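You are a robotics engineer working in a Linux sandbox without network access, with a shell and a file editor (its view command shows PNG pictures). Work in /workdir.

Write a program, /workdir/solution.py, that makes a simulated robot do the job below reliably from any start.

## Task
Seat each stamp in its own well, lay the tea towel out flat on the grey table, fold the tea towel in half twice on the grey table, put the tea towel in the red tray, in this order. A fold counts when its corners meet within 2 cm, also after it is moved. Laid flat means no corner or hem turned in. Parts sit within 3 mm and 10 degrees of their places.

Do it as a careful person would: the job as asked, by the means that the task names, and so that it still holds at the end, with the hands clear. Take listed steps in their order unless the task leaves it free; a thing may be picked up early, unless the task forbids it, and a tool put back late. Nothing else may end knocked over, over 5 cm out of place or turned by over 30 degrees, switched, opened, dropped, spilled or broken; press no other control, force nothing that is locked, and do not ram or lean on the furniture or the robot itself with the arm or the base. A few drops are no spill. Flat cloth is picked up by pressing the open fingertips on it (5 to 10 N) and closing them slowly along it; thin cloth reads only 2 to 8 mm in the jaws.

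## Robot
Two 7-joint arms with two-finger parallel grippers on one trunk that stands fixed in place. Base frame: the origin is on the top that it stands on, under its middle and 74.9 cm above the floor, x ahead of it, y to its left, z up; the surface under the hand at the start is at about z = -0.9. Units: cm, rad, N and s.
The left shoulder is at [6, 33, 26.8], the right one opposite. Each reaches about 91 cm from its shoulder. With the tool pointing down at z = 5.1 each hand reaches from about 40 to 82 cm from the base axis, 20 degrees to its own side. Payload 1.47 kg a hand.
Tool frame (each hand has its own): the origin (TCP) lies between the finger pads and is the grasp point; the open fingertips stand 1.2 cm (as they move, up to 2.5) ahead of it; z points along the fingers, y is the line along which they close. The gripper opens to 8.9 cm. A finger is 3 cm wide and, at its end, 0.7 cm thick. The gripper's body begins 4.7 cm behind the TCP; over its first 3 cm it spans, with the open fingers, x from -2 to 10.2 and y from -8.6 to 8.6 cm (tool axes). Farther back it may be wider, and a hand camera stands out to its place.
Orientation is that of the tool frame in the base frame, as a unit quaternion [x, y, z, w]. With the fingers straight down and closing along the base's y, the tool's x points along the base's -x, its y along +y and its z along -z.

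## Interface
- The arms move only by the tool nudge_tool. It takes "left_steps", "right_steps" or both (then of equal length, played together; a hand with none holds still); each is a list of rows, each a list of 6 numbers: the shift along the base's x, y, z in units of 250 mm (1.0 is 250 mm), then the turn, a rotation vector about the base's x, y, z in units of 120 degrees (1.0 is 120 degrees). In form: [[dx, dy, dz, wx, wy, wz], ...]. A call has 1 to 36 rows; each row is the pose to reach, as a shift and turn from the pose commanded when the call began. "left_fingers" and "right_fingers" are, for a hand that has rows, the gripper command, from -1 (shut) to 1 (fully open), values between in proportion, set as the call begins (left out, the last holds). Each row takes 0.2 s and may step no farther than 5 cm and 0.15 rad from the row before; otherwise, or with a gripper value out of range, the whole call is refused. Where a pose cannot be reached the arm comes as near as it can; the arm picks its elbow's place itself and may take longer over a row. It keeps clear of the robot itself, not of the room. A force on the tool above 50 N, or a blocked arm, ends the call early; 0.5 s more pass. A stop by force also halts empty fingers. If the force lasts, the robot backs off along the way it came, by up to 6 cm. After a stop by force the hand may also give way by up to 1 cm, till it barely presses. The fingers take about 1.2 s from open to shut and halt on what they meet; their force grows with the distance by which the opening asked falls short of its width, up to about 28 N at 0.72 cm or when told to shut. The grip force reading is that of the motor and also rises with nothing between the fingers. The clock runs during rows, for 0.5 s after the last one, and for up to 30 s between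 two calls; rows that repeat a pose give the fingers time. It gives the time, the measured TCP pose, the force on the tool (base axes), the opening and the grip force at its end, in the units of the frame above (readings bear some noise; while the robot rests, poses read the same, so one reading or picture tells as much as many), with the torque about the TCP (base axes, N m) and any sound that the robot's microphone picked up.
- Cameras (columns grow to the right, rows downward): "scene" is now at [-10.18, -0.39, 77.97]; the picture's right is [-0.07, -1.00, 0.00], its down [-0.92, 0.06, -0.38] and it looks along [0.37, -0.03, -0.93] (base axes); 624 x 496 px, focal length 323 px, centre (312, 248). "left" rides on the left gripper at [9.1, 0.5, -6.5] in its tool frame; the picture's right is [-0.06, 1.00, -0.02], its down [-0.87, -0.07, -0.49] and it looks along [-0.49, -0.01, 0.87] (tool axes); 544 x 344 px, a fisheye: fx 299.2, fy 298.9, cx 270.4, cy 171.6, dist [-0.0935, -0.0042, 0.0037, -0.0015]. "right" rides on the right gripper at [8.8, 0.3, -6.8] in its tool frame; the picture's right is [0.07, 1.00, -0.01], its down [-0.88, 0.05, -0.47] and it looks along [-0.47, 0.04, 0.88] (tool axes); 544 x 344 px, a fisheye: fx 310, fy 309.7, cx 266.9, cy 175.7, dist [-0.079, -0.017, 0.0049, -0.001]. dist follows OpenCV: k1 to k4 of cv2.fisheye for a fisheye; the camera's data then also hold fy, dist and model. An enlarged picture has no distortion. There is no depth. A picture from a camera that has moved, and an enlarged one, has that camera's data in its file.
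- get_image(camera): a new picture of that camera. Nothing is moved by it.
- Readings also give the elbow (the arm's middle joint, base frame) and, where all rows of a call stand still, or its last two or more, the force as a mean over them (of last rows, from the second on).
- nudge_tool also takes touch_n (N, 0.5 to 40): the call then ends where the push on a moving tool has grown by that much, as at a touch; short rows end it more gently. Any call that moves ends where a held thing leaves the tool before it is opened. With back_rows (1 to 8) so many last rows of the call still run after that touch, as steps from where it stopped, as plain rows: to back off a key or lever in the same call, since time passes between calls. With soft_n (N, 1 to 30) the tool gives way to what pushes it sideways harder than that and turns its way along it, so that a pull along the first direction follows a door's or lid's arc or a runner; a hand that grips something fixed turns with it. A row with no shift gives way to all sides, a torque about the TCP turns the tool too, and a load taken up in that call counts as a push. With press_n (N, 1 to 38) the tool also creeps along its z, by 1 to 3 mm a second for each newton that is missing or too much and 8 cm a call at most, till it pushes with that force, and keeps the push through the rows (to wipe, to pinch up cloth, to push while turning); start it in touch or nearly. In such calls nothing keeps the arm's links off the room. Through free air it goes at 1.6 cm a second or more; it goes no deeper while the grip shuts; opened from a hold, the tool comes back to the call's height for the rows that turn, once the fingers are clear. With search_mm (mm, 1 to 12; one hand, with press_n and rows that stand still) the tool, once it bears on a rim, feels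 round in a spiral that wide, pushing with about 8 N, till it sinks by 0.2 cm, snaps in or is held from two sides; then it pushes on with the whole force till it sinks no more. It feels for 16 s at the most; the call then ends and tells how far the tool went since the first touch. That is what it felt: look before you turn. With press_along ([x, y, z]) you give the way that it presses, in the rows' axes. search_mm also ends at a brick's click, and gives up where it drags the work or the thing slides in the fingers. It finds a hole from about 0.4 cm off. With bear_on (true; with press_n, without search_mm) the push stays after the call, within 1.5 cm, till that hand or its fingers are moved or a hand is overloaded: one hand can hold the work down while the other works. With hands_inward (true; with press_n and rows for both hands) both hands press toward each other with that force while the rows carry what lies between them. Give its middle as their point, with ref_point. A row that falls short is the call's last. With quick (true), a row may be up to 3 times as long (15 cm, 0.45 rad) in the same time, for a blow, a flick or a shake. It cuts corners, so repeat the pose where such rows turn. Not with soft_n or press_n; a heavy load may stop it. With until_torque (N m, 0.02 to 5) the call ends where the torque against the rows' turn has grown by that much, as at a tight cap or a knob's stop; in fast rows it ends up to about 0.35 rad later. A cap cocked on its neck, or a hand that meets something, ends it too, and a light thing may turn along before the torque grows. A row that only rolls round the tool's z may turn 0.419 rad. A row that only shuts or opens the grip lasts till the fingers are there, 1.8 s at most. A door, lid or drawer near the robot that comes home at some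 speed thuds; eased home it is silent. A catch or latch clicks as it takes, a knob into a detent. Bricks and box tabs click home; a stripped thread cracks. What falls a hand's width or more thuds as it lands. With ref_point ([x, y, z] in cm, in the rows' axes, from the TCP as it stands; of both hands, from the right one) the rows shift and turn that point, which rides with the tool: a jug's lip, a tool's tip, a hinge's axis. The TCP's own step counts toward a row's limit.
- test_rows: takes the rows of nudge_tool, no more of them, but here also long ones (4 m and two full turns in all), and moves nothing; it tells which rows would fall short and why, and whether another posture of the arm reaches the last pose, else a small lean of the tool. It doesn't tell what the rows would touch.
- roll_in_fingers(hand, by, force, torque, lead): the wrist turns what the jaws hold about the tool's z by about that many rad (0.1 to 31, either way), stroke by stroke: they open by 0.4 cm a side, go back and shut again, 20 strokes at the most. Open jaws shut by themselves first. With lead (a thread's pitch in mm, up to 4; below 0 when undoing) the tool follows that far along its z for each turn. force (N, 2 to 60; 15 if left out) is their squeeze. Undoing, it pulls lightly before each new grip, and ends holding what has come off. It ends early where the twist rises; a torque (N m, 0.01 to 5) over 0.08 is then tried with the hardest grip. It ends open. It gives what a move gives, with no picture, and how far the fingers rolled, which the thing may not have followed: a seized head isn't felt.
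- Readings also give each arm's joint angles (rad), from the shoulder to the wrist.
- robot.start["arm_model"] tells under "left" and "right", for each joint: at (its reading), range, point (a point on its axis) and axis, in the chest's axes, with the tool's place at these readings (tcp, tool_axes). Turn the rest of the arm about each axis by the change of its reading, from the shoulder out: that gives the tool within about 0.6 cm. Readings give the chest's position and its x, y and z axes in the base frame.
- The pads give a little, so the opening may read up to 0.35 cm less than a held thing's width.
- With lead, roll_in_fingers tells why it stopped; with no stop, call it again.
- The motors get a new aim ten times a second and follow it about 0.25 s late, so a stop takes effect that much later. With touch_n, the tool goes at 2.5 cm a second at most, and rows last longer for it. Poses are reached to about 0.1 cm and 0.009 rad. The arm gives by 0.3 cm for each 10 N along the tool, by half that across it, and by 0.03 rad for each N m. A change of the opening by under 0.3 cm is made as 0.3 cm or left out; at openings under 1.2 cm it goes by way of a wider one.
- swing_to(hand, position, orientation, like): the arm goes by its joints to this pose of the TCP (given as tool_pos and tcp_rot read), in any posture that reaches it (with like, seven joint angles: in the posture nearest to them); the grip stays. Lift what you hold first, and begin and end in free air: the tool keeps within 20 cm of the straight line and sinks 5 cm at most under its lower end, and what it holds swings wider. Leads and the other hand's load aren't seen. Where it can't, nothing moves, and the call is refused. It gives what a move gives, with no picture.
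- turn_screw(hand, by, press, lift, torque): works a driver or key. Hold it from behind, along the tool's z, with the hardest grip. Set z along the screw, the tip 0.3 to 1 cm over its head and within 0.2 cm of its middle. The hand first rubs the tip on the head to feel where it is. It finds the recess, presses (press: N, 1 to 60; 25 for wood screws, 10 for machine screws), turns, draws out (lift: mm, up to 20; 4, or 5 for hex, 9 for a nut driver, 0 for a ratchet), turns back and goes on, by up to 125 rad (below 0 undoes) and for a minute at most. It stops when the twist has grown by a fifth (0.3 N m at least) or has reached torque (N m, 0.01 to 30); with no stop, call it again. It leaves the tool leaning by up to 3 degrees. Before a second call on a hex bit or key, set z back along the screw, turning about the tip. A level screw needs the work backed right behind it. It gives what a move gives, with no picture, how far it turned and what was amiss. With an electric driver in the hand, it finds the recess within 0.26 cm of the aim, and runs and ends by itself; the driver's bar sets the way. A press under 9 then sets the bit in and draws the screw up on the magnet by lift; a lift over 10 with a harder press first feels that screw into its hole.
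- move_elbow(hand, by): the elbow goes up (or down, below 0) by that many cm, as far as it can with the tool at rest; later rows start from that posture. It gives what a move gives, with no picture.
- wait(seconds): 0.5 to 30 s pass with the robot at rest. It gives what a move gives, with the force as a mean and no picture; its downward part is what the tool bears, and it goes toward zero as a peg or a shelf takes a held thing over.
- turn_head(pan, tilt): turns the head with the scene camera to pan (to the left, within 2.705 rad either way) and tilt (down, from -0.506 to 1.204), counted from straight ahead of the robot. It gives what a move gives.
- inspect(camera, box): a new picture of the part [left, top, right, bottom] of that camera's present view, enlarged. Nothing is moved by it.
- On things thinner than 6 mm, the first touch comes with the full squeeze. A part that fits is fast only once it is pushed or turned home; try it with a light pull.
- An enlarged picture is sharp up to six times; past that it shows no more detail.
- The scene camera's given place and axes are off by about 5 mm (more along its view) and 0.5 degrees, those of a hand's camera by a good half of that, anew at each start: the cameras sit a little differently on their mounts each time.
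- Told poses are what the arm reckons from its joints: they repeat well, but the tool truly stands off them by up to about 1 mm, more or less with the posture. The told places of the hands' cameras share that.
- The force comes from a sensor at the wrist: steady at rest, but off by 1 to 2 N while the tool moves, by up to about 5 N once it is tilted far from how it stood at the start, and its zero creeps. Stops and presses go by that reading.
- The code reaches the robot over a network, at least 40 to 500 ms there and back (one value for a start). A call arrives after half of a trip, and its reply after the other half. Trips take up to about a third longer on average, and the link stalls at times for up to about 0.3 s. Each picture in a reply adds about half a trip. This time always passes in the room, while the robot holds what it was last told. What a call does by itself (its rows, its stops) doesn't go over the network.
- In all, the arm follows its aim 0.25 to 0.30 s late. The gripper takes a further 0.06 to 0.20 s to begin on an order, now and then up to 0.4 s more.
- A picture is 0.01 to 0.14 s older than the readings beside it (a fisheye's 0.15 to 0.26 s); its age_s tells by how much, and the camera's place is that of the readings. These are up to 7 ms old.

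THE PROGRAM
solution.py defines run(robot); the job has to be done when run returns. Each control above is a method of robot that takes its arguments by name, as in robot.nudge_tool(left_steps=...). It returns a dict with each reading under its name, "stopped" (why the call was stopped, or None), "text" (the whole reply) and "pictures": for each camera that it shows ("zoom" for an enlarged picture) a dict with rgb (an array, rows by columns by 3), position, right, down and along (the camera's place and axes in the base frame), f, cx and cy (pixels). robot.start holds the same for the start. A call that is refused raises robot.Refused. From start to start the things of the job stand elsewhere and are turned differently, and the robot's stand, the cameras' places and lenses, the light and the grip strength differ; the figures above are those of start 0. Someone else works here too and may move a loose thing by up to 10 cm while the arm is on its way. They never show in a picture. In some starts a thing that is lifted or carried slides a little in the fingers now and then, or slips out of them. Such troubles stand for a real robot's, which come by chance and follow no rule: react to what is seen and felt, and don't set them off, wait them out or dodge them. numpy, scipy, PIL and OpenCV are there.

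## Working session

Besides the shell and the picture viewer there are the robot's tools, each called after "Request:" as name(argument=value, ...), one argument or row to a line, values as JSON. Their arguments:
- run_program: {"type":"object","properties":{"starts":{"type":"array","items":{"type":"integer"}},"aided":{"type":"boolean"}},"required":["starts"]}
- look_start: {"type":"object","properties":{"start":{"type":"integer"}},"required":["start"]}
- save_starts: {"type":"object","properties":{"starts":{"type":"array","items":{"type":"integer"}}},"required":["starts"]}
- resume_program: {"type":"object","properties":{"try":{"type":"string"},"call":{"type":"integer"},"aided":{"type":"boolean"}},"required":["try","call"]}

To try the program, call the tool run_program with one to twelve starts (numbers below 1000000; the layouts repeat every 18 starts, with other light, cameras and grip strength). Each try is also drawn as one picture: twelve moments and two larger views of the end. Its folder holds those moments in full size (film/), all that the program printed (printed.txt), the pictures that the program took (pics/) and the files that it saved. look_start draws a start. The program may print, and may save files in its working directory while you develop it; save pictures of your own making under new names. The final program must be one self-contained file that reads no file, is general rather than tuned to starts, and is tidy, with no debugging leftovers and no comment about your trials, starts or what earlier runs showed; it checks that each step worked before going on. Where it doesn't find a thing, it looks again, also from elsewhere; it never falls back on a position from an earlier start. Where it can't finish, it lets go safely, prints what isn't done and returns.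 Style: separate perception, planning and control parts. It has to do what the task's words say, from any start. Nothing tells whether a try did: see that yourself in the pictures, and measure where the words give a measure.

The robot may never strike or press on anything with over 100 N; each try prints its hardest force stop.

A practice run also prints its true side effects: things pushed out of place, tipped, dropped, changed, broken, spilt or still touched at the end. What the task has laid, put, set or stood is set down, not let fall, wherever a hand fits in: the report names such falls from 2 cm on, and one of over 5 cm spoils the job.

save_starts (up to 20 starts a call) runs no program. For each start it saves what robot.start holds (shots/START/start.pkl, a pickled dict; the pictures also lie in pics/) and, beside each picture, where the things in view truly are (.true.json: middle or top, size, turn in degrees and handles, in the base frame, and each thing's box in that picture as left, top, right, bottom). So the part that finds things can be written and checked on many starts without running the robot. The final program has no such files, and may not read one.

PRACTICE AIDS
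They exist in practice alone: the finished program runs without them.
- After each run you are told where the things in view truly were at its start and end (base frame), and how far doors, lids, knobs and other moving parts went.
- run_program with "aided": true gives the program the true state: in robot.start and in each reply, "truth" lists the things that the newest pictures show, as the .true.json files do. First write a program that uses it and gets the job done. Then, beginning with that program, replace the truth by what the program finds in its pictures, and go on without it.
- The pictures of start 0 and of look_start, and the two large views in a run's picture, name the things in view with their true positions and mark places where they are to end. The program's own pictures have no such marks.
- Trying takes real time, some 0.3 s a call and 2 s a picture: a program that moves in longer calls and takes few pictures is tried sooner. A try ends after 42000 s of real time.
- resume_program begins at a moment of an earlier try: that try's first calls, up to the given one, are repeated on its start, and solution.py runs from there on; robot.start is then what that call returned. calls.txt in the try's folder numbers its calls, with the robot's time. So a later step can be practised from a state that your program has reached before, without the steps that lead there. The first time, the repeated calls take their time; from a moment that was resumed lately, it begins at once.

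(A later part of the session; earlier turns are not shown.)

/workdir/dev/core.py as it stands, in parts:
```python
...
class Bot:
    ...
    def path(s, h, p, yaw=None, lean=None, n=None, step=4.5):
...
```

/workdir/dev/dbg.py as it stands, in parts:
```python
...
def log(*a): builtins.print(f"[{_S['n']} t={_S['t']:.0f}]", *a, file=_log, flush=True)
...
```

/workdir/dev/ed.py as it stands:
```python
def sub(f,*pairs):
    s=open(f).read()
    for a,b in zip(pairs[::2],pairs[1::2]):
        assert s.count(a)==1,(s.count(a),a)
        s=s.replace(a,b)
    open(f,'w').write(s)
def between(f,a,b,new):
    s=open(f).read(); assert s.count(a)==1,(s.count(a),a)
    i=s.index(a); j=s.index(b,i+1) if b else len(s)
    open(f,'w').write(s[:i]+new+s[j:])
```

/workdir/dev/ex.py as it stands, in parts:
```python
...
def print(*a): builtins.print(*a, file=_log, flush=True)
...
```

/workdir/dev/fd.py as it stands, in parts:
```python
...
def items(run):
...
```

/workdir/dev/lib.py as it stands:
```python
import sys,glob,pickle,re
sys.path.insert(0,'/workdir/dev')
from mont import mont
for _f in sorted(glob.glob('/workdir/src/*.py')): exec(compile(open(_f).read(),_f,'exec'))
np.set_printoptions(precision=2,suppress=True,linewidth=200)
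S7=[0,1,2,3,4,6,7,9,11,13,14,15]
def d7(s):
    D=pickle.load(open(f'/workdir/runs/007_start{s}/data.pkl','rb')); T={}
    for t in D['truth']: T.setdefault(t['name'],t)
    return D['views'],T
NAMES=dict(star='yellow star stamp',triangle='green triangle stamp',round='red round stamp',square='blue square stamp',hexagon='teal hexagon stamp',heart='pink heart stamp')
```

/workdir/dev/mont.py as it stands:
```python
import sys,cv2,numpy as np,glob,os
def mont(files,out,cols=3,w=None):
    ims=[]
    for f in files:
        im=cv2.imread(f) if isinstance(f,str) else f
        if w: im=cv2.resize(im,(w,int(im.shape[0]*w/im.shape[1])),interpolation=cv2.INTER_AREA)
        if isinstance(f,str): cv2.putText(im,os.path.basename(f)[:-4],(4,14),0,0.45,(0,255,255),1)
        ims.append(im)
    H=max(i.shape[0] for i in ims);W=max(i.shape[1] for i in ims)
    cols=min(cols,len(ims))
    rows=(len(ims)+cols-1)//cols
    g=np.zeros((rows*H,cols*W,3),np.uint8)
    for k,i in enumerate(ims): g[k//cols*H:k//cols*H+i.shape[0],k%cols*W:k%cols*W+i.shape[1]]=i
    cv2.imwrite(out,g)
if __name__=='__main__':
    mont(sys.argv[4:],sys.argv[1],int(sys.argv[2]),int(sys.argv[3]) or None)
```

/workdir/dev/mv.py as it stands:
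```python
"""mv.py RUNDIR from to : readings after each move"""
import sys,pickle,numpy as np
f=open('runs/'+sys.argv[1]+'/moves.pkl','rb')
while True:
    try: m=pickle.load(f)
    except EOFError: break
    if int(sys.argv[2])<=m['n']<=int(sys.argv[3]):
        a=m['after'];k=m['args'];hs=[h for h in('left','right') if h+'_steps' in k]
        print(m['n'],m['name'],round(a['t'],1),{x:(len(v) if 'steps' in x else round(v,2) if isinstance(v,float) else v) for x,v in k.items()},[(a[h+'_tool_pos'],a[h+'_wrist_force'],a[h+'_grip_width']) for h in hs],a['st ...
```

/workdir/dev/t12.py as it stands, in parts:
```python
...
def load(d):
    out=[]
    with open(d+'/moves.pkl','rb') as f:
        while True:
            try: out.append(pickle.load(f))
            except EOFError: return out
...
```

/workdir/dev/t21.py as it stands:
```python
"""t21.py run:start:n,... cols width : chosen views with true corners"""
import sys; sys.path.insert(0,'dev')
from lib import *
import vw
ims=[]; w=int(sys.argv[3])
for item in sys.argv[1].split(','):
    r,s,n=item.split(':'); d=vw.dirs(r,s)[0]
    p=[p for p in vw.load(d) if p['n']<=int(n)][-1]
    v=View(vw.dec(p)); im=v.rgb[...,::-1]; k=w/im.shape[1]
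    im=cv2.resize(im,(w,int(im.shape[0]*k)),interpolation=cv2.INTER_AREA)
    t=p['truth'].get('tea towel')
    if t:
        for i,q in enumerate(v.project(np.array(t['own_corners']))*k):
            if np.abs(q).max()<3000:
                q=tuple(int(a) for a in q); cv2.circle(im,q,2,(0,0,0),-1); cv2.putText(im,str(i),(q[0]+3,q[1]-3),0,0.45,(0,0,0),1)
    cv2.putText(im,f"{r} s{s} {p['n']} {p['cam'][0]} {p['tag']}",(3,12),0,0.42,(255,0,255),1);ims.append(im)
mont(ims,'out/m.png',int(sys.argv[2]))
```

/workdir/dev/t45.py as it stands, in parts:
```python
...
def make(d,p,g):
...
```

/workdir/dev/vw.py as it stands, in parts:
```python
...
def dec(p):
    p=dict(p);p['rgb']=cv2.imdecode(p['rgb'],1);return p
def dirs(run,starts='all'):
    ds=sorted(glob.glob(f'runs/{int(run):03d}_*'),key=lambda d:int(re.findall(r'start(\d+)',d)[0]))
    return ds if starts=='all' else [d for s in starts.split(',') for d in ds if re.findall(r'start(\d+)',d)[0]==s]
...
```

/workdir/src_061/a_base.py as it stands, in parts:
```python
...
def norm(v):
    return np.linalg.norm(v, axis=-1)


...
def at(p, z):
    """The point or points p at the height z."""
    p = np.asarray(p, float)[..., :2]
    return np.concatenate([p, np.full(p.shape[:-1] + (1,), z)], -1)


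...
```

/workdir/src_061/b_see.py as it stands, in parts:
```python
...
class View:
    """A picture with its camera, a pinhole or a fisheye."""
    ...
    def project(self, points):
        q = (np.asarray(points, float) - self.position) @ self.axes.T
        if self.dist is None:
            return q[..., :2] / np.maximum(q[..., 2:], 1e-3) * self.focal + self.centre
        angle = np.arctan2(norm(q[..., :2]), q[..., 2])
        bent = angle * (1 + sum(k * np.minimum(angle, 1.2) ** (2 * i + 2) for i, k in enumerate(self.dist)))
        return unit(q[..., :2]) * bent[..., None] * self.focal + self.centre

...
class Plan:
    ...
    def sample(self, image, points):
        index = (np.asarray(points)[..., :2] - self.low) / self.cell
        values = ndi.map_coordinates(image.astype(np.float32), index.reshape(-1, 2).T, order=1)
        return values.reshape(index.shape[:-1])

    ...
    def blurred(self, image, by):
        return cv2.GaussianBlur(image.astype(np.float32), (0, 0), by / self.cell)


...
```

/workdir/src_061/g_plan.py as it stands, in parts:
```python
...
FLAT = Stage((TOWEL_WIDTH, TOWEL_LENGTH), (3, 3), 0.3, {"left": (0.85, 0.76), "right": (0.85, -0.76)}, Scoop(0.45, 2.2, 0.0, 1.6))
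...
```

```bash
cd /workdir; cut -c1-150 runs/063*/log.txt; for s in 96 97 98; do echo "== $s"; sed -n '/STAMPS DONE/,$p' runs/061_start$s/log.txt | grep "SHEET\|SETBACK\|BRUSH\|SPAN\|FLAT\|FOLD\|SCOOP\|LOADED" | sed 's/SHEET \[\[.*\]\] sides/SHEET/' | cut -c1-150; done
```

```text
[14 t=199] TABLE -0.14 Box(centre=array([17.96,  0.58]), size=array([ 79.  , 129.11]), yaw=np.float64(-0.003999999999999726))
[44 t=245] CAMS {'right': [0.068, -0.006, -0.143, -0.001, -0.005, -0.001], 'left': [0.401, 0.089, 0.416, 0.003, 0.0, -0.001]}
[62 t=270] SETBACK the stamp does not stand here ['run', '_place', '_pick']
[81 t=294] SETBACK the stamp does not stand here ['run', '_place', '_pick']
[138 t=368] _LIFT_OFF 13.3 [ 32.79 -32.73] 2.98
[143 t=379] DONE 1.32
[177 t=425] _STAND_UP 3.3 [ 42.62 -24.4 ] 2.99
[186 t=453] DONE 3.17
[202 t=472] PICK hexagon [ 39.48 -26.88   1.43] 1.49
[205 t=479] SEAT True [-0.02  0.03  0.13]
[227 t=508] PICK heart [ 47.84 -41.29   1.6 ] 1.49
[231 t=521]   STOP stopped in row 2 (right hand): it sank and bears again, or is held from two sides; the commanded pose is now the measured one
[231 t=521] SEAT True [-0.03 -0.06  0.25]
[252 t=545] PICK round [ 42.11 -32.88   1.54] 1.44
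[256 t=557]   STOP stopped in row 2 (right hand): it sank and bears again, or is held from two sides; the commanded pose is now the measured one
[256 t=557] SEAT True [-0.17  0.07  0.22]
[268 t=569] STAMPS DONE
[269 t=571] END
== 96
[323 t=498] SPAN 46.8
[345 t=535] SPAN 34.9
[356 t=559] SHEET [29.97 41.58 31.73 42.6 ] skew -2.13 gaps [0.43 1.23 0.44 0.87] dent 0.3
[377 t=596] SHEET [30.84 43.76 30.8  41.72] skew -2.6 gaps [0.38 0.77 0.14 0.34] dent 0.28
[389 t=616] SHEET [29.79 42.88 31.31 43.35] skew -2.77 gaps [0.11 0.64 0.09 0.83] dent 1.15
[401 t=640] SHEET [30.65 42.88 30.71 42.79] skew -2.41 gaps [0.23 0.41 0.22 0.53] dent 1.26
[413 t=659] SHEET [31.25 43.62 31.41 43.06] skew -0.55 gaps [0.43 0.13 0.21 0.51] dent 1.91
[413 t=659] SETBACK a corner or a hem is turned in ['work', 'run', '_smooth']
[460 t=723] SETBACK stopped in row 2 (left hand): the held thing left the tool; the commanded pose is now the measured one ['shut_and_lift', 'shift', 
[473 t=744] SPAN 47.0
[496 t=782] SPAN 34.9
[507 t=804] SHEET [30.03 42.22 31.32 43.23] skew -0.77 gaps [0.15 1.09 0.2  0.95] dent 0.24
[514 t=816] BRUSH 1
[521 t=826] BRUSH 3
[525 t=833] SHEET [30.11 42.66 31.16 43.04] skew -0.95 gaps [0.13 0.22 0.17 0.47] dent 0.22
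[525 t=833] FLAT
[536 t=849] SHEET [31.08 42.47 31.65 42.9 ] skew -0.26 gaps [0.03 0.03 0.24 0.34] dent 0.31
[554 t=875] SCOOP [('l', [62.27, 20.85, 0.14], 0.2, 28.0), ('r', [60.24, -19.98, 0.14], 0.2, 28.2)]
[580 t=910] SHEET [15.46 42.99 15.8  43.98] skew -0.31 gaps [0.98 0.21 0.22 0.92] dent 0.66
[591 t=934] SHEET [15.33 42.93 15.79 43.9 ] skew -0.31 gaps [0.85 0.3  0.24 0.92] dent 0.58
[591 t=934] FOLD1
[604 t=964] SHEET [43.02 15.54 43.42 15.82] skew 0.95 gaps [0.12 0.1  0.68 0.74] dent 0.49
[621 t=989] SCOOP [('l', [61.59, 5.68, 0.45], 0.36, 3.4), ('r', [61.01, -6.57, 0.2], 0.28, 28.3)]
[647 t=1024] SHEET [21.63 15.41 21.79 16.02] skew -0.61 gaps [0.2  0.26 0.49 0.5 ] dent 0.19
[656 t=1042] SHEET [21.66 15.42 21.69 15.9 ] skew -0.47 gaps [0.15 0.31 0.5  0.44] dent 0.19
[656 t=1042] FOLD2
[687 t=1098] SHEET [21.59 16.06 21.72 15.59] skew -0.07 gaps [0.51 0.4  0.46 0.27] dent 0.15
[705 t=1123] SCOOP [('l', [61.56, 5.55, 0.17], 0.36, 27.6), ('r', [60.92, -7.6, 0.26], 0.44, 27.7)]
[716 t=1150] LOADED
== 97
[255 t=386] SPAN 46.8
[277 t=423] SPAN 34.8
[288 t=447] SHEET [30.48 41.54 30.35 41.47] skew -3.83 gaps [0.69 0.17 0.22 0.61] dent 0.38
[308 t=481] SHEET [29.75 42.61 30.41 42.28] skew -3.48 gaps [0.47 0.06 0.14 0.47] dent 0.19
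[320 t=507] SHEET [30.51 42.78 29.73 41.92] skew -3.71 gaps [0.34 0.22 0.27 0.44] dent 0.19
[340 t=548] SHEET [30.65 40.04 33.29 23.68] skew 8.0 gaps [0.38 0.09 1.51 0.15] dent 1.22
[340 t=548] SETBACK the towel did not open ['work', 'run', '_smooth']
[391 t=632] SPAN 46.9
[414 t=673] SPAN 33.4
[425 t=696] SHEET [30.68 40.77 31.22 43.12] skew -1.16 gaps [0.3  0.23 0.04 0.54] dent 0.4
[437 t=717] SHEET [30.82 42.59 30.96 42.73] skew -1.06 gaps [0.23 0.24 0.17 0.3 ] dent 0.37
[449 t=738] SHEET [31.08 42.59 30.89 42.95] skew -0.36 gaps [0.16 0.13 0.15 0.19] dent 0.24
[449 t=738] FLAT
[460 t=758] SHEET [31.12 42.27 31.33 42.92] skew -0.75 gaps [0.09 0.13 0.06 0.24] dent 0.28
[479 t=786] SCOOP [('l', [58.31, 20.94, -0.04], 0.2, 11.1), ('r', [60.56, -19.56, 0.06], 0.2, 27.9)]
[506 t=826] SHEET [15.69 42.76 15.46 43.72] skew -0.14 gaps [0.81 0.12 0.47 0.66] dent 0.6
[518 t=850] SHEET [15.69 42.76 15.46 43.68] skew -0.01 gaps [0.78 0.11 0.43 0.76] dent 0.56
[518 t=850] FOLD1
[532 t=882] SHEET [43.08 15.4  43.5  15.77] skew 0.28 gaps [0.04 0.38 0.69 0.68] dent 0.5
[550 t=908] SCOOP [('l', [59.09, 8.13, 0.07], 0.28, 28.1), ('r', [59.87, -4.3, 0.11], 0.28, 27.9)]
[578 t=950] SHEET [21.6  15.4  21.   16.22] skew -0.44 gaps [0.33 0.14 0.16 0.24] dent 0.22
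[587 t=968] SHEET [21.85 15.54 21.5  16.  ] skew -0.7 gaps [0.3  0.09 0.19 0.34] dent 0.22
[587 t=968] FOLD2
[618 t=1025] SHEET [21.6  15.94 21.95 15.5 ] skew -0.55 gaps [0.24 0.31 0.32 0.15] dent 0.2
[637 t=1052] SCOOP [('l', [59.09, 7.66, -0.02], 0.4, 28.2), ('r', [59.73, -5.7, 0.15], 0.44, 27.9)]
[648 t=1080] LOADED
== 98
[246 t=348] SPAN 44.7
[268 t=383] SPAN 33.2
[279 t=407] SHEET [30.07 42.79 30.27 37.42] skew -0.63 gaps [0.71 0.39 2.54 0.45] dent 1.17
[291 t=430] SHEET [29.27 42.74 30.44 39.19] skew -1.05 gaps [0.37 0.47 2.53 0.11] dent 1.27
[311 t=469] SHEET [29.45 42.76 30.37 39.42] skew -1.2 gaps [0.27 0.28 2.44 0.05] dent 1.18
[331 t=508] SHEET [29.55 42.68 30.34 39.44] skew -1.16 gaps [0.24 0.29 2.41 0.16] dent 1.18
[343 t=526] SHEET [29.69 43.37 30.38 39.12] skew -0.62 gaps [0.25 0.28 2.06 0.04] dent 1.07
[350 t=538] BRUSH 2
[354 t=544] SHEET [29.75 43.34 30.34 39.09] skew -0.74 gaps [0.25 0.29 2.07 0.04] dent 0.91
[361 t=557] BRUSH 2
[365 t=564] SHEET [29.76 43.39 30.26 39.12] skew -0.79 gaps [0.27 0.28 2.09 0.05] dent 1.06
[365 t=564] SETBACK a corner or a hem is turned in ['work', 'run', '_smooth']
[416 t=640] SPAN 46.9
[439 t=679] SPAN 32.1
[450 t=702] SHEET [30.69 40.74 31.14 42.21] skew 0.05 gaps [0.17 2.33 0.2  0.21] dent 0.71
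[462 t=720] SHEET [30.14 43.04 31.02 42.14] skew 0.05 gaps [0.23 1.19 0.08 0.14] dent 0.34
[469 t=732] BRUSH 1
[473 t=737] SHEET [30.23 42.92 31.03 42.07] skew -0.04 gaps [0.18 1.15 0.05 0.14] dent 0.34
[480 t=749] BRUSH 1
[484 t=755] SHEET [30.27 43.   31.01 41.98] skew -0.12 gaps [0.16 1.18 0.08 0.14] dent 0.39
[484 t=755] FLAT
[495 t=775] SHEET [30.51 42.58 31.24 42.2 ] skew -0.01 gaps [0.35 1.07 0.05 0.14] dent 0.3
[513 t=799] SCOOP [('l', [62.03, 19.1, 0.41], 0.2, 28.0), ('r', [59.69, -21.14, 0.51], 0.2, 5.9)]
[539 t=838] SHEET [15.29 42.97 15.64 43.85] skew -0.15 gaps [0.72 0.5  0.05 1.13] dent 0.7
[550 t=859] SHEET [15.67 43.06 15.46 43.34] skew -0.37 gaps [1.03 0.49 0.05 0.99] dent 0.8
[550 t=859] FOLD1
[563 t=886] SHEET [43.12 15.32 43.12 15.86] skew 0.2 gaps [0.5  0.3  0.85 0.98] dent 0.73
[581 t=909] SCOOP [('l', [61.19, 5.08, 0.51], 0.27, 12.0), ('r', [60.67, -6.56, 0.69], 0.27, 13.1)]
[607 t=946] SHEET [21.43 15.6  20.74 15.93] skew -0.76 gaps [0.54 0.29 0.03 0.43] dent 0.17
[615 t=962] SHEET [21.81 15.73 21.43 15.76] skew -0.96 gaps [0.39 0.33 0.08 0.38] dent 0.2
[615 t=962] FOLD2
[646 t=1014] SHEET [21.42 15.69 21.98 15.67] skew -0.89 gaps [0.04 0.38 0.51 0.33] dent 0.2
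[664 t=1038] SCOOP [('l', [61.24, 5.24, 0.53], 0.39, 27.8), ('r', [60.56, -8.03, 0.56], 0.39, 28.2)]
[675 t=1067] LOADED
```

```bash
cd /workdir; python3 dev/t21.py 061:96:356,061:96:377,061:96:389,061:96:413,061:97:288,061:97:308,061:97:320,061:97:340,061:98:279,061:98:365,061:98:484,061:98:684 4 420; python3 dev/mv.py 061_start97 321 337 | cut -c1-240
```

```text
321 nudge_tool 510.7 {'left_steps': 9, 'right_steps': 9, 'left_fingers': -0.66, 'right_fingers': -0.66} [([37.38, 21.9, 13.27], [-0.1, -0.2, -0.2], 1.52), ([39.79, -21.96, 13.27], [0.1, -0.2, 0.9], 1.44)] 
322 nudge_tool 512.9 {'left_steps': 4} [([50.17, 17.66, 6.3], [-0.2, 0.1, 0.0], 1.52)] 
323 nudge_tool 514.5 {'right_steps': 4} [([51.98, -19.54, 6.24], [0.1, -0.2, 0.5], 1.44)] 
324 nudge_tool 515.5 {'left_steps': 2, 'right_steps': 2} [([50.15, 17.59, 2.24], [0.2, -0.2, 0.1], 1.52), ([51.96, -19.58, 2.28], [0.1, -0.2, 0.7], 1.44)] 
325 nudge_tool 516.6 {'left_steps': 2, 'right_steps': 2, 'press_n': 4} [([50.16, 17.62, 1.96], [0.1, -0.4, 0.9], 1.52), ([51.93, -19.6, 2.07], [-0.2, 0.1, 0.8], 1.44)] 
326 nudge_tool 518.1 {'left_steps': 3, 'right_steps': 3, 'press_n': 4} [([50.18, 18.51, 1.94], [0.3, -1.1, 3.5], 1.52), ([51.96, -20.62, 1.97], [0.7, -0.1, 3.4], 1.44)] 
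327 nudge_tool 520.1 {'right_steps': 6} [([39.76, -22.06, 13.03], [-0.1, -0.1, 0.6], 1.44)] 
328 nudge_tool 522.1 {'left_steps': 6} [([37.3, 22.04, 12.94], [0.0, -0.2, -0.2], 1.52)] 
329 nudge_tool 523.8 {'left_steps': 1, 'right_steps': 1, 'left_fingers': -0.66, 'right_fingers': -0.66} [([37.39, 21.89, 13.3], [-0.4, -0.3, -0.5], 1.52), ([39.88, -22.17, 13.26], [0.0, 0.0, 0.3], 1.44)] 
330 nudge_tool 526.6 {'right_steps': 11} [([26.91, -19.49, 6.28], [0.5, -0.7, 0.8], 1.44)] 
331 nudge_tool 530.1 {'left_steps': 10} [([52.11, -19.62, 6.29], [0.0, -0.2, -0.1], 1.52)] 
332 nudge_tool 531.9 {'left_steps': 2, 'right_steps': 2} [([51.79, -19.62, 2.18], [-0.1, -0.1, 0.3], 1.52), ([26.89, -19.47, 2.26], [0.0, 0.1, 0.8], 1.44)] 
333 nudge_tool 533.0 {'left_steps': 2, 'right_steps': 2, 'press_n': 4} [([51.84, -19.64, 1.93], [-0.2, 0.1, 1.8], 1.52), ([26.89, -19.46, 2.04], [0.2, -0.3, 1.0], 1.44)] 
334 nudge_tool 534.2 {'left_steps': 3, 'right_steps': 3, 'press_n': 4} [([52.76, -19.75, 1.9], [-3.1, 0.0, 5.2], 1.52), ([25.81, -19.48, 1.95], [2.0, 0.3, 2.7], 1.44)] 
335 nudge_tool 538.1 {'left_steps': 12} [([37.6, 22.02, 12.98], [-0.3, -0.3, 0.0], 1.52)] 
336 nudge_tool 541.4 {'right_steps': 13} [([39.89, -22.03, 13.23], [0.2, -0.1, 0.7], 1.44)] 
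337 nudge_tool 544.0 {'left_steps': 6, 'right_steps': 6} [([45.93, 30.05, 23.27], [-0.1, -0.3, 0.0], 1.52), ([45.89, -30.0, 23.24], [0.7, 0.0, 0.8], 1.44)] 
```

View /workdir/out/m.png

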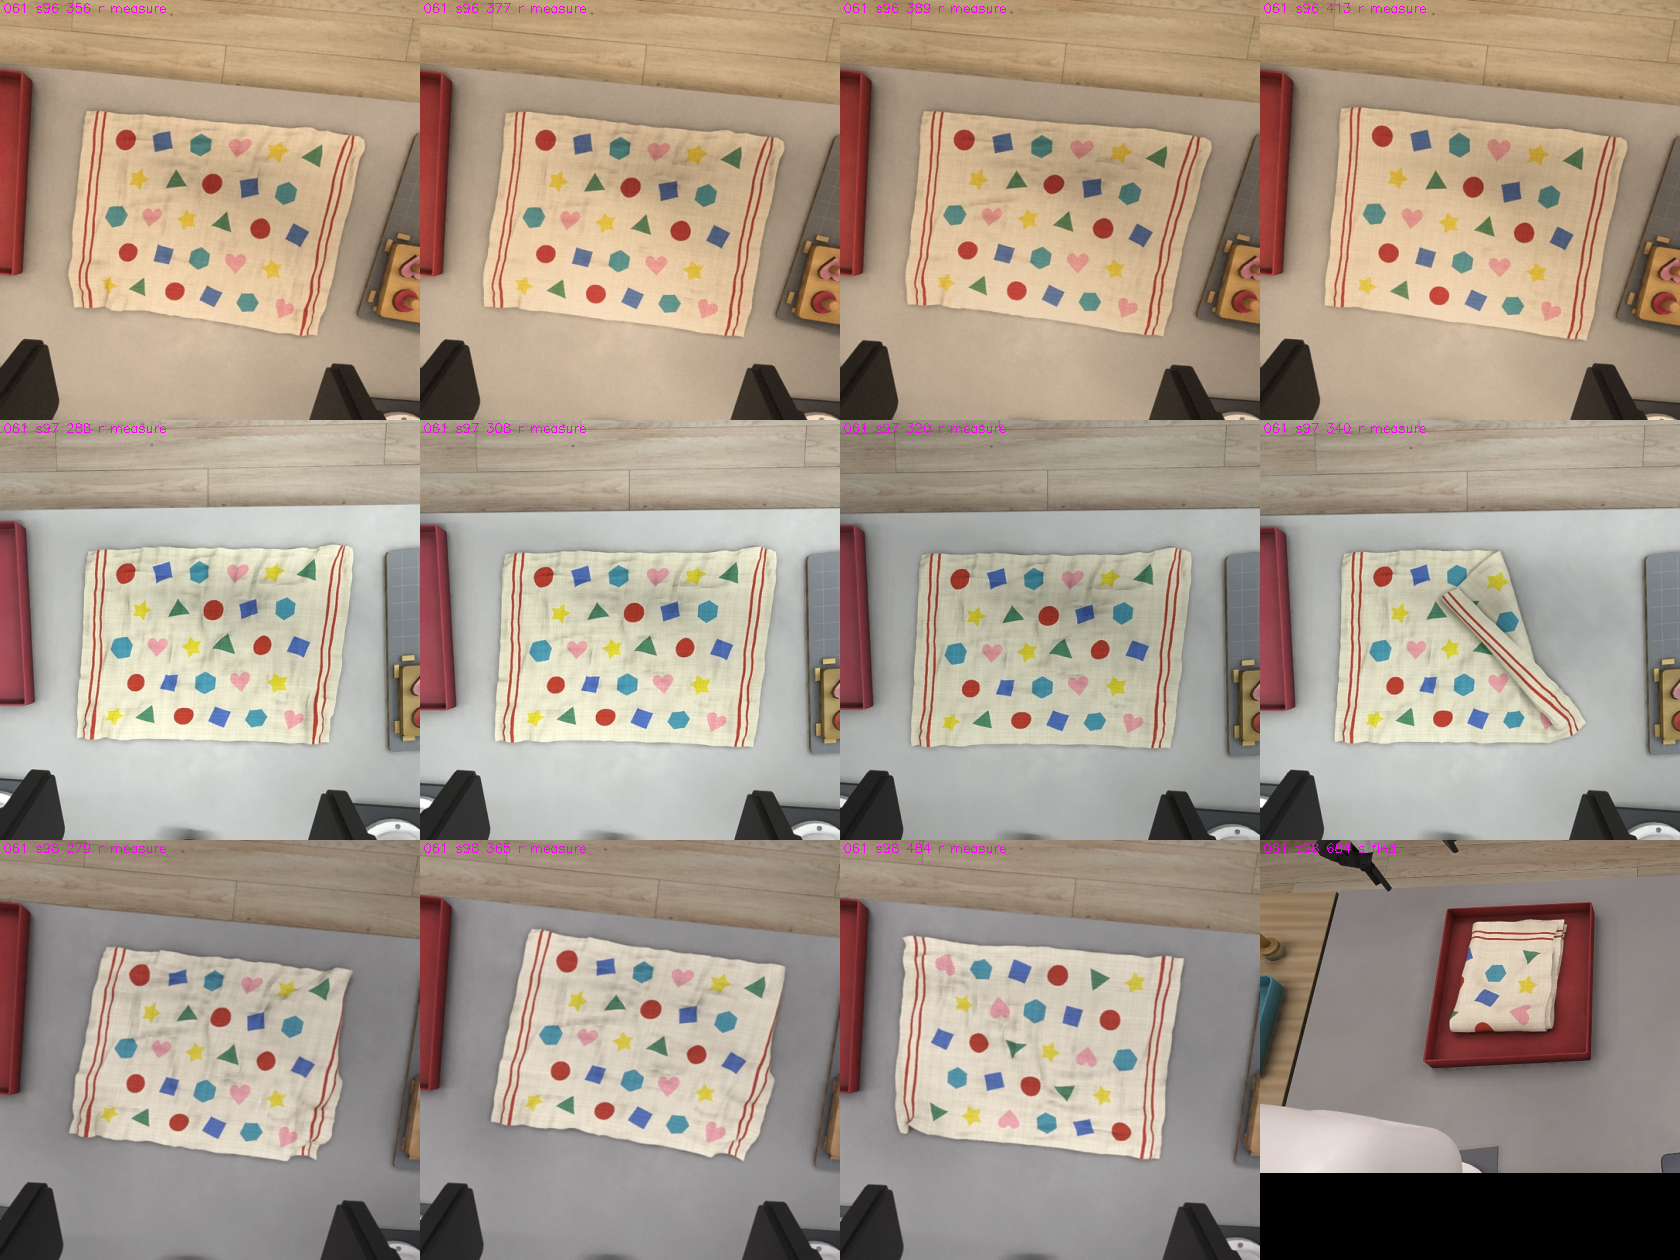

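```bash
cd /workdir; cat dev/t47.py | head -40; sed -n 1,40p dev/t45.py
```

```text
"""t47.py run:start:n:gain,... cols width"""
import sys; sys.path.insert(0,'dev')
import t45; from t45 import *
ims=[]; w=int(sys.argv[3]); keep={}
pa=t45.printed_area
def pa2(*a): keep['p']=pa(*a); return keep['p']
t45.printed_area=pa2
for item in sys.argv[1].split(','):
    r,s,n,g=item.split(':'); d=dirs(r,s)[0]; p=[p for p in load(d) if p['n']==int(n)][0]
    pl,T,C,o=make(d,p,float(g)); k=w/pl.rgb.shape[1]; im=cv2.resize(np.uint8(pl.rgb[...,::-1]),None,fx=k,fy=k)
    px=lambda q:np.int32((np.asarray(q)[...,:2]-pl.low)/pl.cell*k)[...,::-1].copy()
    try:
        o=o(); cv2.polylines(im,[px(pl.outline(keep['p']))],True,(255,160,0),1); cv2.polylines(im,[px(o)],True,(0,0,0),1)
    except Exception as e: print(item,repr(e))
    cv2.polylines(im,[px(T.corners())],True,(0,160,0),1)
    for c in px(C): cv2.circle(im,tuple(map(int,c)),3,(255,0,255),-1)
    im=im[::-1,::-1].copy(); cv2.putText(im,item,(3,12),0,0.42,(255,0,255),1); ims.append(im)
mont(ims,'out/m.png',int(sys.argv[2]))
"""t45.py SRC gains [kinds]: towel perception under added gain -> out/reg_SRC.pkl"""
import sys,glob,pickle,re,os
os.environ['OMP_NUM_THREADS']='1'; os.environ['OPENBLAS_NUM_THREADS']='1'
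sys.path.insert(0,'dev')
from vw import *
SRC=os.environ.get('SRC','src')
for _f in sorted(glob.glob(f'/workdir/{SRC}/*.py')): exec(compile(open(_f).read(),_f,'exec'))
cv2.setNumThreads(1)
def kind(p):
    k=' '.join(p['stack'])
    for n,r in (('measure','measure plan'),('look',' look plan'),('take','_take plan'),('seen','_corners_seen plan')):
        if k.endswith(r): return n
LAST={}
def make(d,p,g):
    T,B,z,err,greys=pickle.load(open(d+'/state.pkl','rb')); T,B=LAST.get((d,g),Box(*T)),Box(*B); k=kind(p)
    q=dec(p)
    if g!=1: q['rgb']=np.uint8(np.clip(np.minimum(q['rgb']*g,255)+np.random.default_rng(0).normal(0,0.8,q['rgb'].shape),0,255))
    v=View(q); h,w=v.rgb.shape[:2]; c=v.slide(v.position+np.r_[(np.array([w/2,h/2])-v.centre)/v.focal,1]@v.axes,z)
    v=v.corrected(err.get(p['cam'],np.zeros(6))); C=np.array(p['truth']['tea towel']['own_corners'])
    lane=max(B.corners()[:,1].max()+25,0)
    if k=='look': pl=Plan(v,at((37,lane+2),z),np.array([29,33]),0.125,greys[p['cam']])
    elif k=='measure': pl=Plan(v,at((T.edge(1).x_at(lane)-21,lane),z+.3),np.array([27,28]),0.1,greys[p['cam']]); T=LAST[d,g]=with_edge_of(T,find_table(pl))
    elif k=='take': pl=Plan(v,at(c,z+.1),10,0.08,greys[p['cam']])
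    else: pl=Plan(v,at(C[norm(C[:,:2]-c[:2]).argmin()],z+.3),9,0.06,greys[p['cam']],False)
    flat=k in('measure','seen')
    class S: pass
    s=S(); s.bench=S(); s.bench.table,s.bench.board=T,B
    s.tray=S()
    for l in open(d+'/log.txt'):
        m=re.match(r'\[(\d+) t=\d+\] TRAY \[(.*?)\] \[(.*?)\] (\S+)',l)
        if m and int(m[1])<=p['n']: s.tray.box=Box(np.array(m[2].split(),float),np.array(m[3].split(),float),np.radians(float(m[4])))
    return pl,T,C,lambda: Towel.outline(s,pl,flat,*([k=='measure'] if SRC!='src_048' else []))
def one(d,p,g):
    k=kind(p)
    try:
        pl,T,C,o=make(d,p,g); o=o()
        if k=='measure': s=fit_sheet(o); return np.vstack([s.corners,[T.edge(1).x_at(-15),T.edge(1).x_at(15)]]),s.gaps
        if k=='seen':
            e=pl.xy.mean((0,1)); return corner_near(o,e,turned(np.diag((1 if T.edge(1).distance(e)<6 else -1,SIDE[p['cam']])),T.yaw))
        return [(c.tip,c.score,c.hand) for c in find_corners(pl,o)]
```

```bash
cd /workdir; python3 - <<'E'
import sys; sys.path.insert(0,'dev')
from ed import *
sub('dev/t45.py',"C=np.array(p['truth']['tea towel']['own_corners'])","C=np.array(p['truth']['tea towel']['own_corners']) if p['truth'] else c[None]")
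E
cat > dev/t66.py <<'E'
"""t66.py run:start:n,... : mask with tint and brightness"""
import sys; sys.path.insert(0,'dev')
import t45; from t45 import *
ims=[]; w=430
for item in sys.argv[1].split(','):
    r,s,n=item.split(':'); d=dirs(r,s)[0]; p=[p for p in load(d) if p['n']==int(n)][0]
    pl,T,C,o=make(d,p,1); k=w/pl.rgb.shape[1]; o=o()
    px=lambda q:np.int32((np.asarray(q)[...,:2]-pl.low)/pl.cell*k)[...,::-1].copy()
    for j,a in enumerate((np.uint8(pl.rgb[...,::-1]),cv2.applyColorMap(np.uint8(np.clip(pl.yellow/0.15,0,1)*255),cv2.COLORMAP_JET))):
        im=cv2.resize(a,None,fx=k,fy=k); cv2.polylines(im,[px(o)],True,(0,0,0),1); im=im[::-1,::-1].copy(); cv2.putText(im,item,(3,12),0,0.42,(255,0,255),1); ims.append(im)
mont(ims,'out/m.png',4)
E
python3 dev/t66.py 061:96:413,061:98:484
```

```text
(no output)
```

View /workdir/out/m.png

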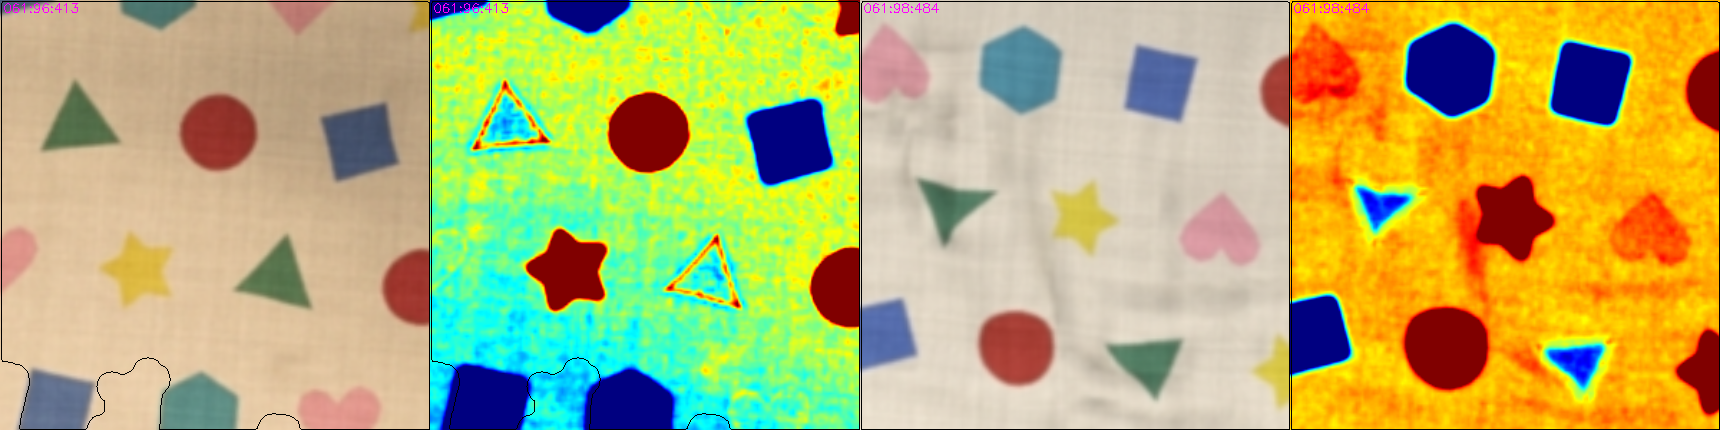

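```bash
cd /workdir; sed -i "s/(('measure','measure plan'),/(('measure','measure plan'),('measure','measure from_above plan'),/" dev/t45.py; python3 dev/t66.py 061:96:413,061:98:484,061:96:389,061:96:525; python3 - <<'E'
import sys; sys.path.insert(0,'dev')
from t45 import *
d=dirs('061','96')[0]; p=[p for p in load(d) if p['n']==413][0]; pl,T,C,o=make(d,p,1); np.set_printoptions(precision=3,suppress=True)
print(pl.grey)
for y in (-10,0,10):
  for x in (18,21,25,27,32,38,44,50,57): print(x,y,[round(float(pl.sample(pl.blurred(pl.rgb[...,i],.2),np.array([x,y])))) for i in range(3)],round(float(pl.sample(pl.blurred(pl.yellow,.2),np.array([x,y]))),3),round(float(pl.sample(pl.blurred(pl.red,.2),np.array([x,y]))),3),end=' | ')
  print()
E
```

```text
(np.float32(0.20065522), np.float32(0.11129904))
18 -10 [192, 170, 147] -0.003 0.005 | 21 -10 [192, 171, 148] -0.004 -0.0 | 25 -10 [238, 210, 176] 0.036 0.01 | 27 -10 [231, 204, 166] 0.061 0.014 | 32 -10 [227, 198, 161] 0.07 0.022 | 38 -10 [212, 185, 148] 0.082 0.025 | 44 -10 [195, 169, 135] 0.09 0.029 | 50 -10 [190, 165, 131] 0.092 0.025 | 57 -10 [165, 149, 127] 0.001 -0.01 | 
18 0 [201, 180, 155] 0.001 -0.004 | 21 0 [205, 183, 157] 0.001 -0.003 | 25 0 [224, 199, 171] 0.009 0.003 | 27 0 [240, 215, 182] 0.016 -0.003 | 32 0 [237, 208, 173] 0.045 0.015 | 38 0 [226, 198, 161] 0.069 0.021 | 44 0 [216, 188, 151] 0.082 0.025 | 50 0 [194, 168, 134] 0.089 0.031 | 57 0 [160, 143, 123] 0.002 -0.002 | 
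18 10 [198, 177, 153] -0.0 -0.002 | 21 10 [197, 177, 152] 0.002 -0.002 | 25 10 [191, 170, 145] 0.009 0.0 | 27 10 [241, 215, 181] 0.022 0.0 | 32 10 [234, 207, 171] 0.047 0.01 | 38 10 [229, 200, 163] 0.065 0.022 | 44 10 [219, 191, 153] 0.084 0.025 | 50 10 [210, 183, 146] 0.084 0.024 | 57 10 [190, 167, 136] 0.062 0.017 | 
```

View /workdir/out/m.png

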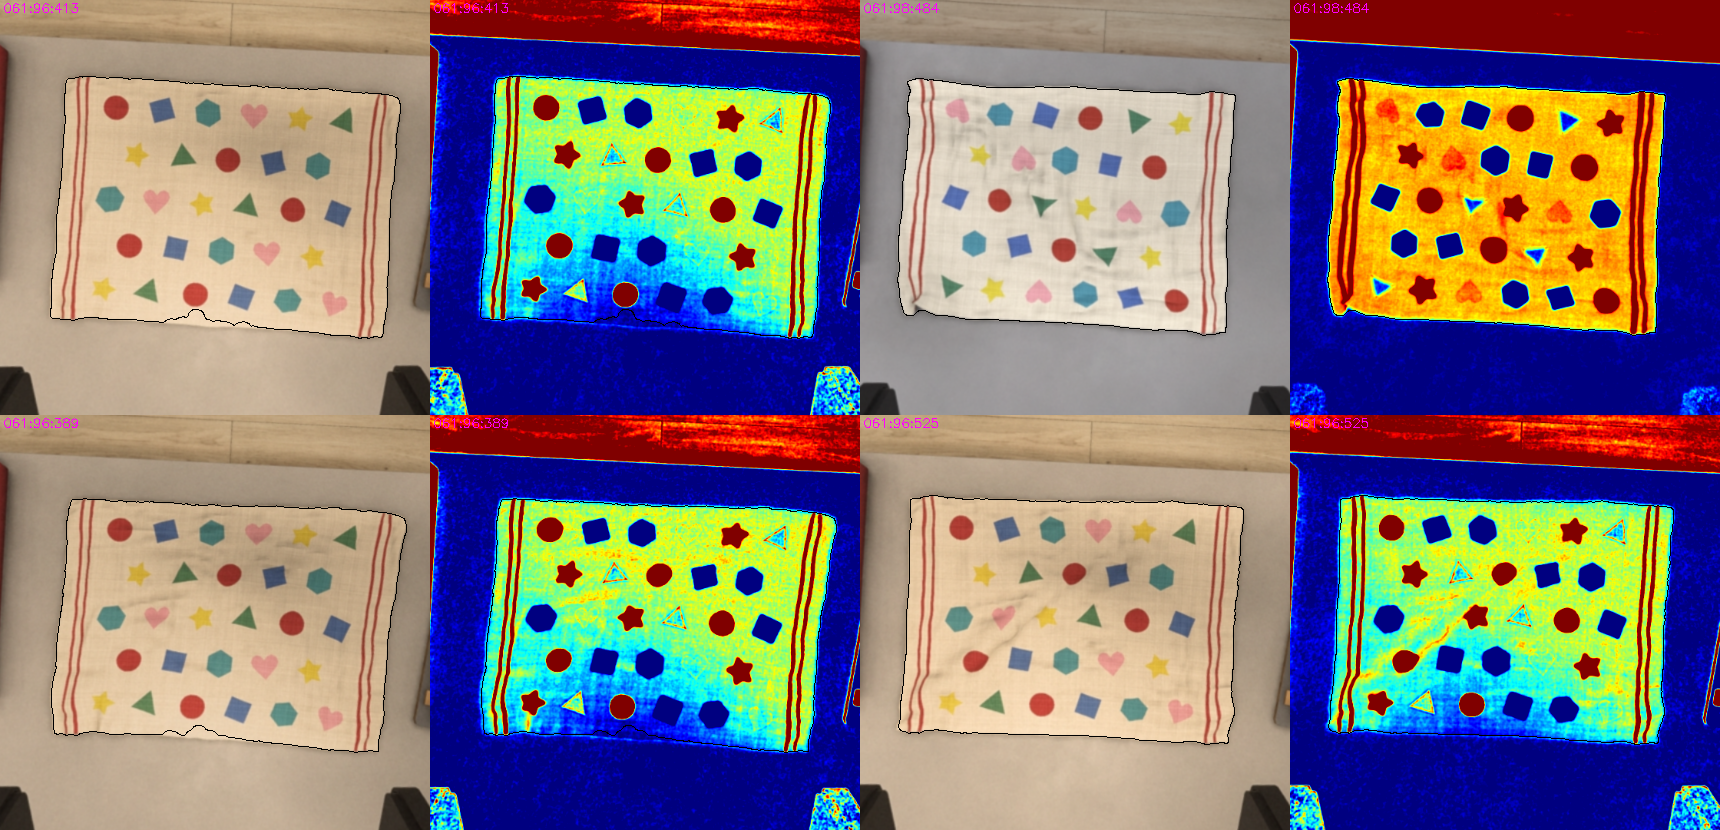

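```bash
cd /workdir; python3 - <<'E'
import re,glob,numpy as np,ast
for run in ('052','060'):
  for f in sorted(glob.glob(f'runs/{run}_start*/log.txt')):
    L=open(f).read().split('\n'); out=[]
    for i,l in enumerate(L):
        if ' FLAT ' in l and ' all ' in l:
            s=[x for x in L[:i] if 'SHEET' in x][-1]; S=np.array(ast.literal_eval(re.search(r'SHEET (\[\[.*\]\])',s)[1])); C=np.array(ast.literal_eval(re.search(r' C (\[\[.*\]\])',l)[1])); z=float(l.split()[-1])
            o=[np.linalg.norm(C[:,:2]-c,axis=1).argmin() for c in S]
            out.append('\n  g '+' '.join(f'{float(x):.1f}' for x in re.search(r'gaps \[(.*?)\]',s)[1].split())+' h '+' '.join(f'{C[j,2]-z:.1f}' for j in o)+' s '+' '.join(f'{np.linalg.norm(C[o[j]]-C[o[(j+1)%4]]):.1f}' for j in range(4))+' '+re.search(r'all \S+ (\S+)',l)[1])
        if ' HOME ' in l and ' all ' in l or ' LOADED ' in l:
            C=np.array(ast.literal_eval(re.search(r' C (\[\[.*\]\])',l)[1]))
            if 'LOADED' in l: out.append('LD '+re.search(r'all (\S+)',l)[1]+' dz %.1f'%np.ptp(C[:,2]))
    print(f[5:-8].replace('_start',':'),' '.join(out).strip())
E
python3 - <<'E'
import sys; sys.path.insert(0,'dev')
from lib import *
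import vw
V={p['n']:p for p in vw.load(vw.dirs('061','98')[0])}; ims=[]
print([(n,p['cam'][0],p['stack'][-3][:8]) for n,p in V.items() if n>480])
for n,c in ((484,None),(550,None),(615,None),(646,None)):
    l=[x for x in open('runs/061_start98/log.txt') if x.startswith(f'[{n} ') and 'SHEET' in x][0]; S=np.array(eval(re.search(r'SHEET (\[\[.*\]\])',l)[1]))
    v=View(vw.dec(V[n])); q=v.project(at(S[3 if n==646 else 1],0)).astype(int); ims.append(cv2.resize(v.rgb[q[1]-90:q[1]+90,q[0]-90:q[0]+90,::-1],(340,340),interpolation=cv2.INTER_CUBIC))
n=[n for n,p in V.items() if p['cam']=='left' and 'find' in p['stack']][-1]; v=View(vw.dec(V[n])); q=v.project(np.array([51.7,13.9,1.4])).astype(int); ims.append(cv2.resize(v.rgb[q[1]-90:q[1]+90,q[0]-90:q[0]+90,::-1],(340,340),interpolation=cv2.INTER_CUBIC))
mont(ims,'out/m.png',5)
E
```

```text
052:1002 g 0.5 0.3 0.2 0.7 h 0.1 0.1 0.1 0.1 s 30.9 43.7 30.7 42.9 0.99 LD 0.7 dz 0.6
052:1010 g 0.1 0.1 0.0 0.5 h 0.0 0.1 0.0 0.5 s 30.5 42.4 31.1 43.0 0.96 
  g 0.5 0.1 0.2 0.0 h 0.0 0.0 0.0 0.0 s 30.5 43.0 30.7 43.5 0.97 LD 1.6 dz 0.8
052:1011 g 0.7 0.3 0.3 0.8 h 0.1 0.1 0.1 0.1 s 30.4 42.8 30.5 42.0 0.97 
  g 0.1 0.4 0.6 0.1 h 0.1 0.1 0.1 1.3 s 30.3 41.7 30.4 42.4 0.95 LD 2.2 dz 0.6
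052:1012 g 0.5 0.3 0.2 0.1 h 0.1 0.1 0.1 0.2 s 31.4 43.1 31.6 43.4 1.0 
  g 0.4 0.1 0.1 0.2 h 0.3 0.1 0.1 0.1 s 30.5 43.7 31.7 43.2 0.99 LD 0.9 dz 0.7
052:1013 
052:1014 g 0.5 0.2 0.3 0.1 h 0.1 0.1 0.1 0.4 s 30.9 43.2 31.3 43.3 0.99
052:1021 g 0.4 0.4 0.3 0.8 h 0.1 0.5 0.2 0.1 s 30.1 43.2 30.7 41.7 0.97 LD 8.8 dz 0.5 
  g 0.3 0.2 0.7 0.6 h 0.1 0.6 1.3 1.1 s 31.2 43.0 29.6 42.8 0.97 LD 1.0 dz 0.6
052:1035 g 0.0 0.1 0.6 0.6 h 0.1 0.1 0.1 0.1 s 31.1 42.6 30.5 42.0 0.96 LD 1.6 dz 0.9 
  g 0.4 0.1 0.2 0.0 h 0.1 0.7 0.1 0.1 s 30.8 42.5 31.3 42.3 0.97 LD 5.7 dz 0.8
052:1049 g 0.5 0.3 0.3 0.8 h 0.1 0.2 0.2 0.2 s 31.1 43.0 30.6 42.1 0.99 LD 2.0 dz 1.3 
  g 0.7 0.2 0.1 0.1 h 0.1 0.2 0.1 0.1 s 31.4 42.6 31.3 41.8 0.96 LD 3.4 dz 1.3
052:1056 g 0.1 0.1 0.6 0.7 h 0.1 0.1 0.1 0.1 s 30.9 42.9 30.6 41.9 0.97 LD 1.2 dz 1.1 
  g 0.4 0.1 0.0 0.1 h 0.1 0.1 0.1 0.1 s 30.6 42.8 31.0 42.6 0.94 LD 2.4 dz 1.1
052:1059 g 0.5 0.2 0.2 0.2 h 0.1 0.7 0.1 0.1 s 30.7 42.1 30.5 42.6 0.95 LD 1.3 dz 1.3
052:1096 g 0.3 0.4 0.1 0.5 h 0.1 0.7 0.1 0.1 s 31.0 42.8 30.8 42.8 0.98
060:84 g 0.5 0.1 0.2 0.9 h 0.1 0.1 0.1 0.8 s 31.2 43.2 30.8 43.0 1.0 LD 1.2 dz 0.8
060:85 g 0.4 0.3 0.1 0.6 h 0.1 0.4 0.1 0.3 s 30.2 43.0 31.0 42.6 0.97 LD 1.0 dz 0.6 
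  g 0.4 0.2 0.3 1.0 h 1.6 0.2 0.1 0.7 s 30.8 42.9 30.7 42.1 0.98 LD 1.5 dz 1.3
060:86 g 0.3 0.2 0.6 0.0 h 0.1 0.1 0.2 0.1 s 30.8 42.7 31.2 42.4 0.97 LD 1.8 dz 0.8 
  g 0.3 0.2 0.8 0.7 h 0.8 0.1 0.7 1.0 s 30.4 41.9 30.9 41.3 0.95 LD 1.7 dz 1.0
060:87 g 0.2 0.2 0.2 0.1 h 0.0 0.0 0.1 0.2 s 31.2 43.2 31.1 42.7 0.98 LD 1.1 dz 0.8
060:88 g 0.4 0.3 0.3 0.5 h 0.1 0.1 0.1 0.1 s 30.1 42.9 30.7 41.8 0.94 LD 2.9 dz 1.0 
  g 0.1 0.1 0.1 0.1 h 0.1 0.7 0.1 0.1 s 30.9 42.5 30.8 41.9 0.95 LD 1.9 dz 1.8
060:89 g 0.4 0.1 0.1 0.2 h 0.1 0.1 0.1 0.7 s 31.3 43.2 31.1 43.1 1.0 LD 1.1 dz 0.7 
  g 0.7 0.2 0.1 0.2 h 1.2 0.2 0.1 0.6 s 30.2 42.5 31.2 43.1 0.96 LD 1.9 dz 0.9
060:90 g 0.0 0.1 0.2 0.1 h 0.1 0.2 0.1 0.2 s 31.0 42.1 30.4 42.3 0.93 LD 11.2 dz 0.9 
  g 0.1 0.5 0.1 0.1 h 0.7 0.4 0.8 2.1 s 30.4 43.0 30.1 42.5 0.96 LD 1.4 dz 0.8
060:91 g 0.4 0.8 0.4 0.7 h 0.1 0.1 0.2 0.2 s 30.1 42.8 30.8 42.3 0.97 LD 1.1 dz 1.0 
  g 0.7 0.2 0.5 0.4 h 0.1 0.2 0.1 0.1 s 31.1 42.7 30.4 42.5 0.96 LD 1.8 dz 1.2
060:92 g 0.5 0.0 0.2 0.5 h 0.1 0.1 0.2 0.2 s 30.2 42.6 31.2 42.9 0.97 LD 1.2 dz 0.9
060:93 g 0.4 0.1 0.4 0.7 h 0.2 0.2 0.2 0.3 s 30.5 42.5 30.7 41.9 0.96 LD 1.3 dz 0.6 
  g 0.2 0.2 0.5 0.2 h 1.9 1.1 0.2 1.6 s 30.2 42.1 30.4 42.8 0.96 LD 1.2 dz 1.1
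060:94 g 0.2 0.2 0.4 0.1 h 0.2 0.2 0.3 0.2 s 31.2 43.0 31.4 42.4 0.98 LD 1.2 dz 0.7 
  g 0.2 0.1 0.2 0.4 h 0.3 1.4 0.3 2.1 s 30.1 42.9 30.8 42.2 0.94 LD 1.4 dz 0.5
060:95 g 0.4 0.2 0.2 0.5 h 0.0 0.0 0.1 0.4 s 30.8 43.0 31.0 42.9 0.98 LD 0.7 dz 0.5
[(484, 'r', 'measure'), (495, 'r', 'measure'), (500, 'l', 'g'), (502, 'r', 'g'), (517, 'l', 'g'), (519, 'r', 'g'), (522, 'l', 'g'), (524, 'r', 'g'), (539, 'r', 'measure'), (550, 'r', 'measure'), (563, 'r', 'measure'), (568, 'l', 'g'), (570, 'r', 'g'), (585, 'l', 'g'), (587, 'r', 'g'), (590, 'l', 'g'), (592, 'r', 'g'), (607, 'r', 'measure'), (615, 'r', 'measure'), (626, 's', 'g'), (630, 'l', 'g'), (639, 's', 'g'), (642, 'l', 'g'), (646, 'r', 'measure'), (650, 'l', 'g'), (652, 'r', 'g'), (678, 's', 'g'), (681, 'l', 'g'), (684, 's', 'g'), (687, 'l', 'g'), (696, 's', 'g'), (699, 'l', 'g'), (702, 'r', '_wide_vi'), (705, 'r', '_inspect')]Traceback (most recent call last):
  File "<stdin>", line 8, in <module>
cv2.error: OpenCV(4.12.0) /io/opencv/modules/imgproc/src/resize.cpp:4208: error: (-215:Assertion failed) !ssize.empty() in function 'resize'
```

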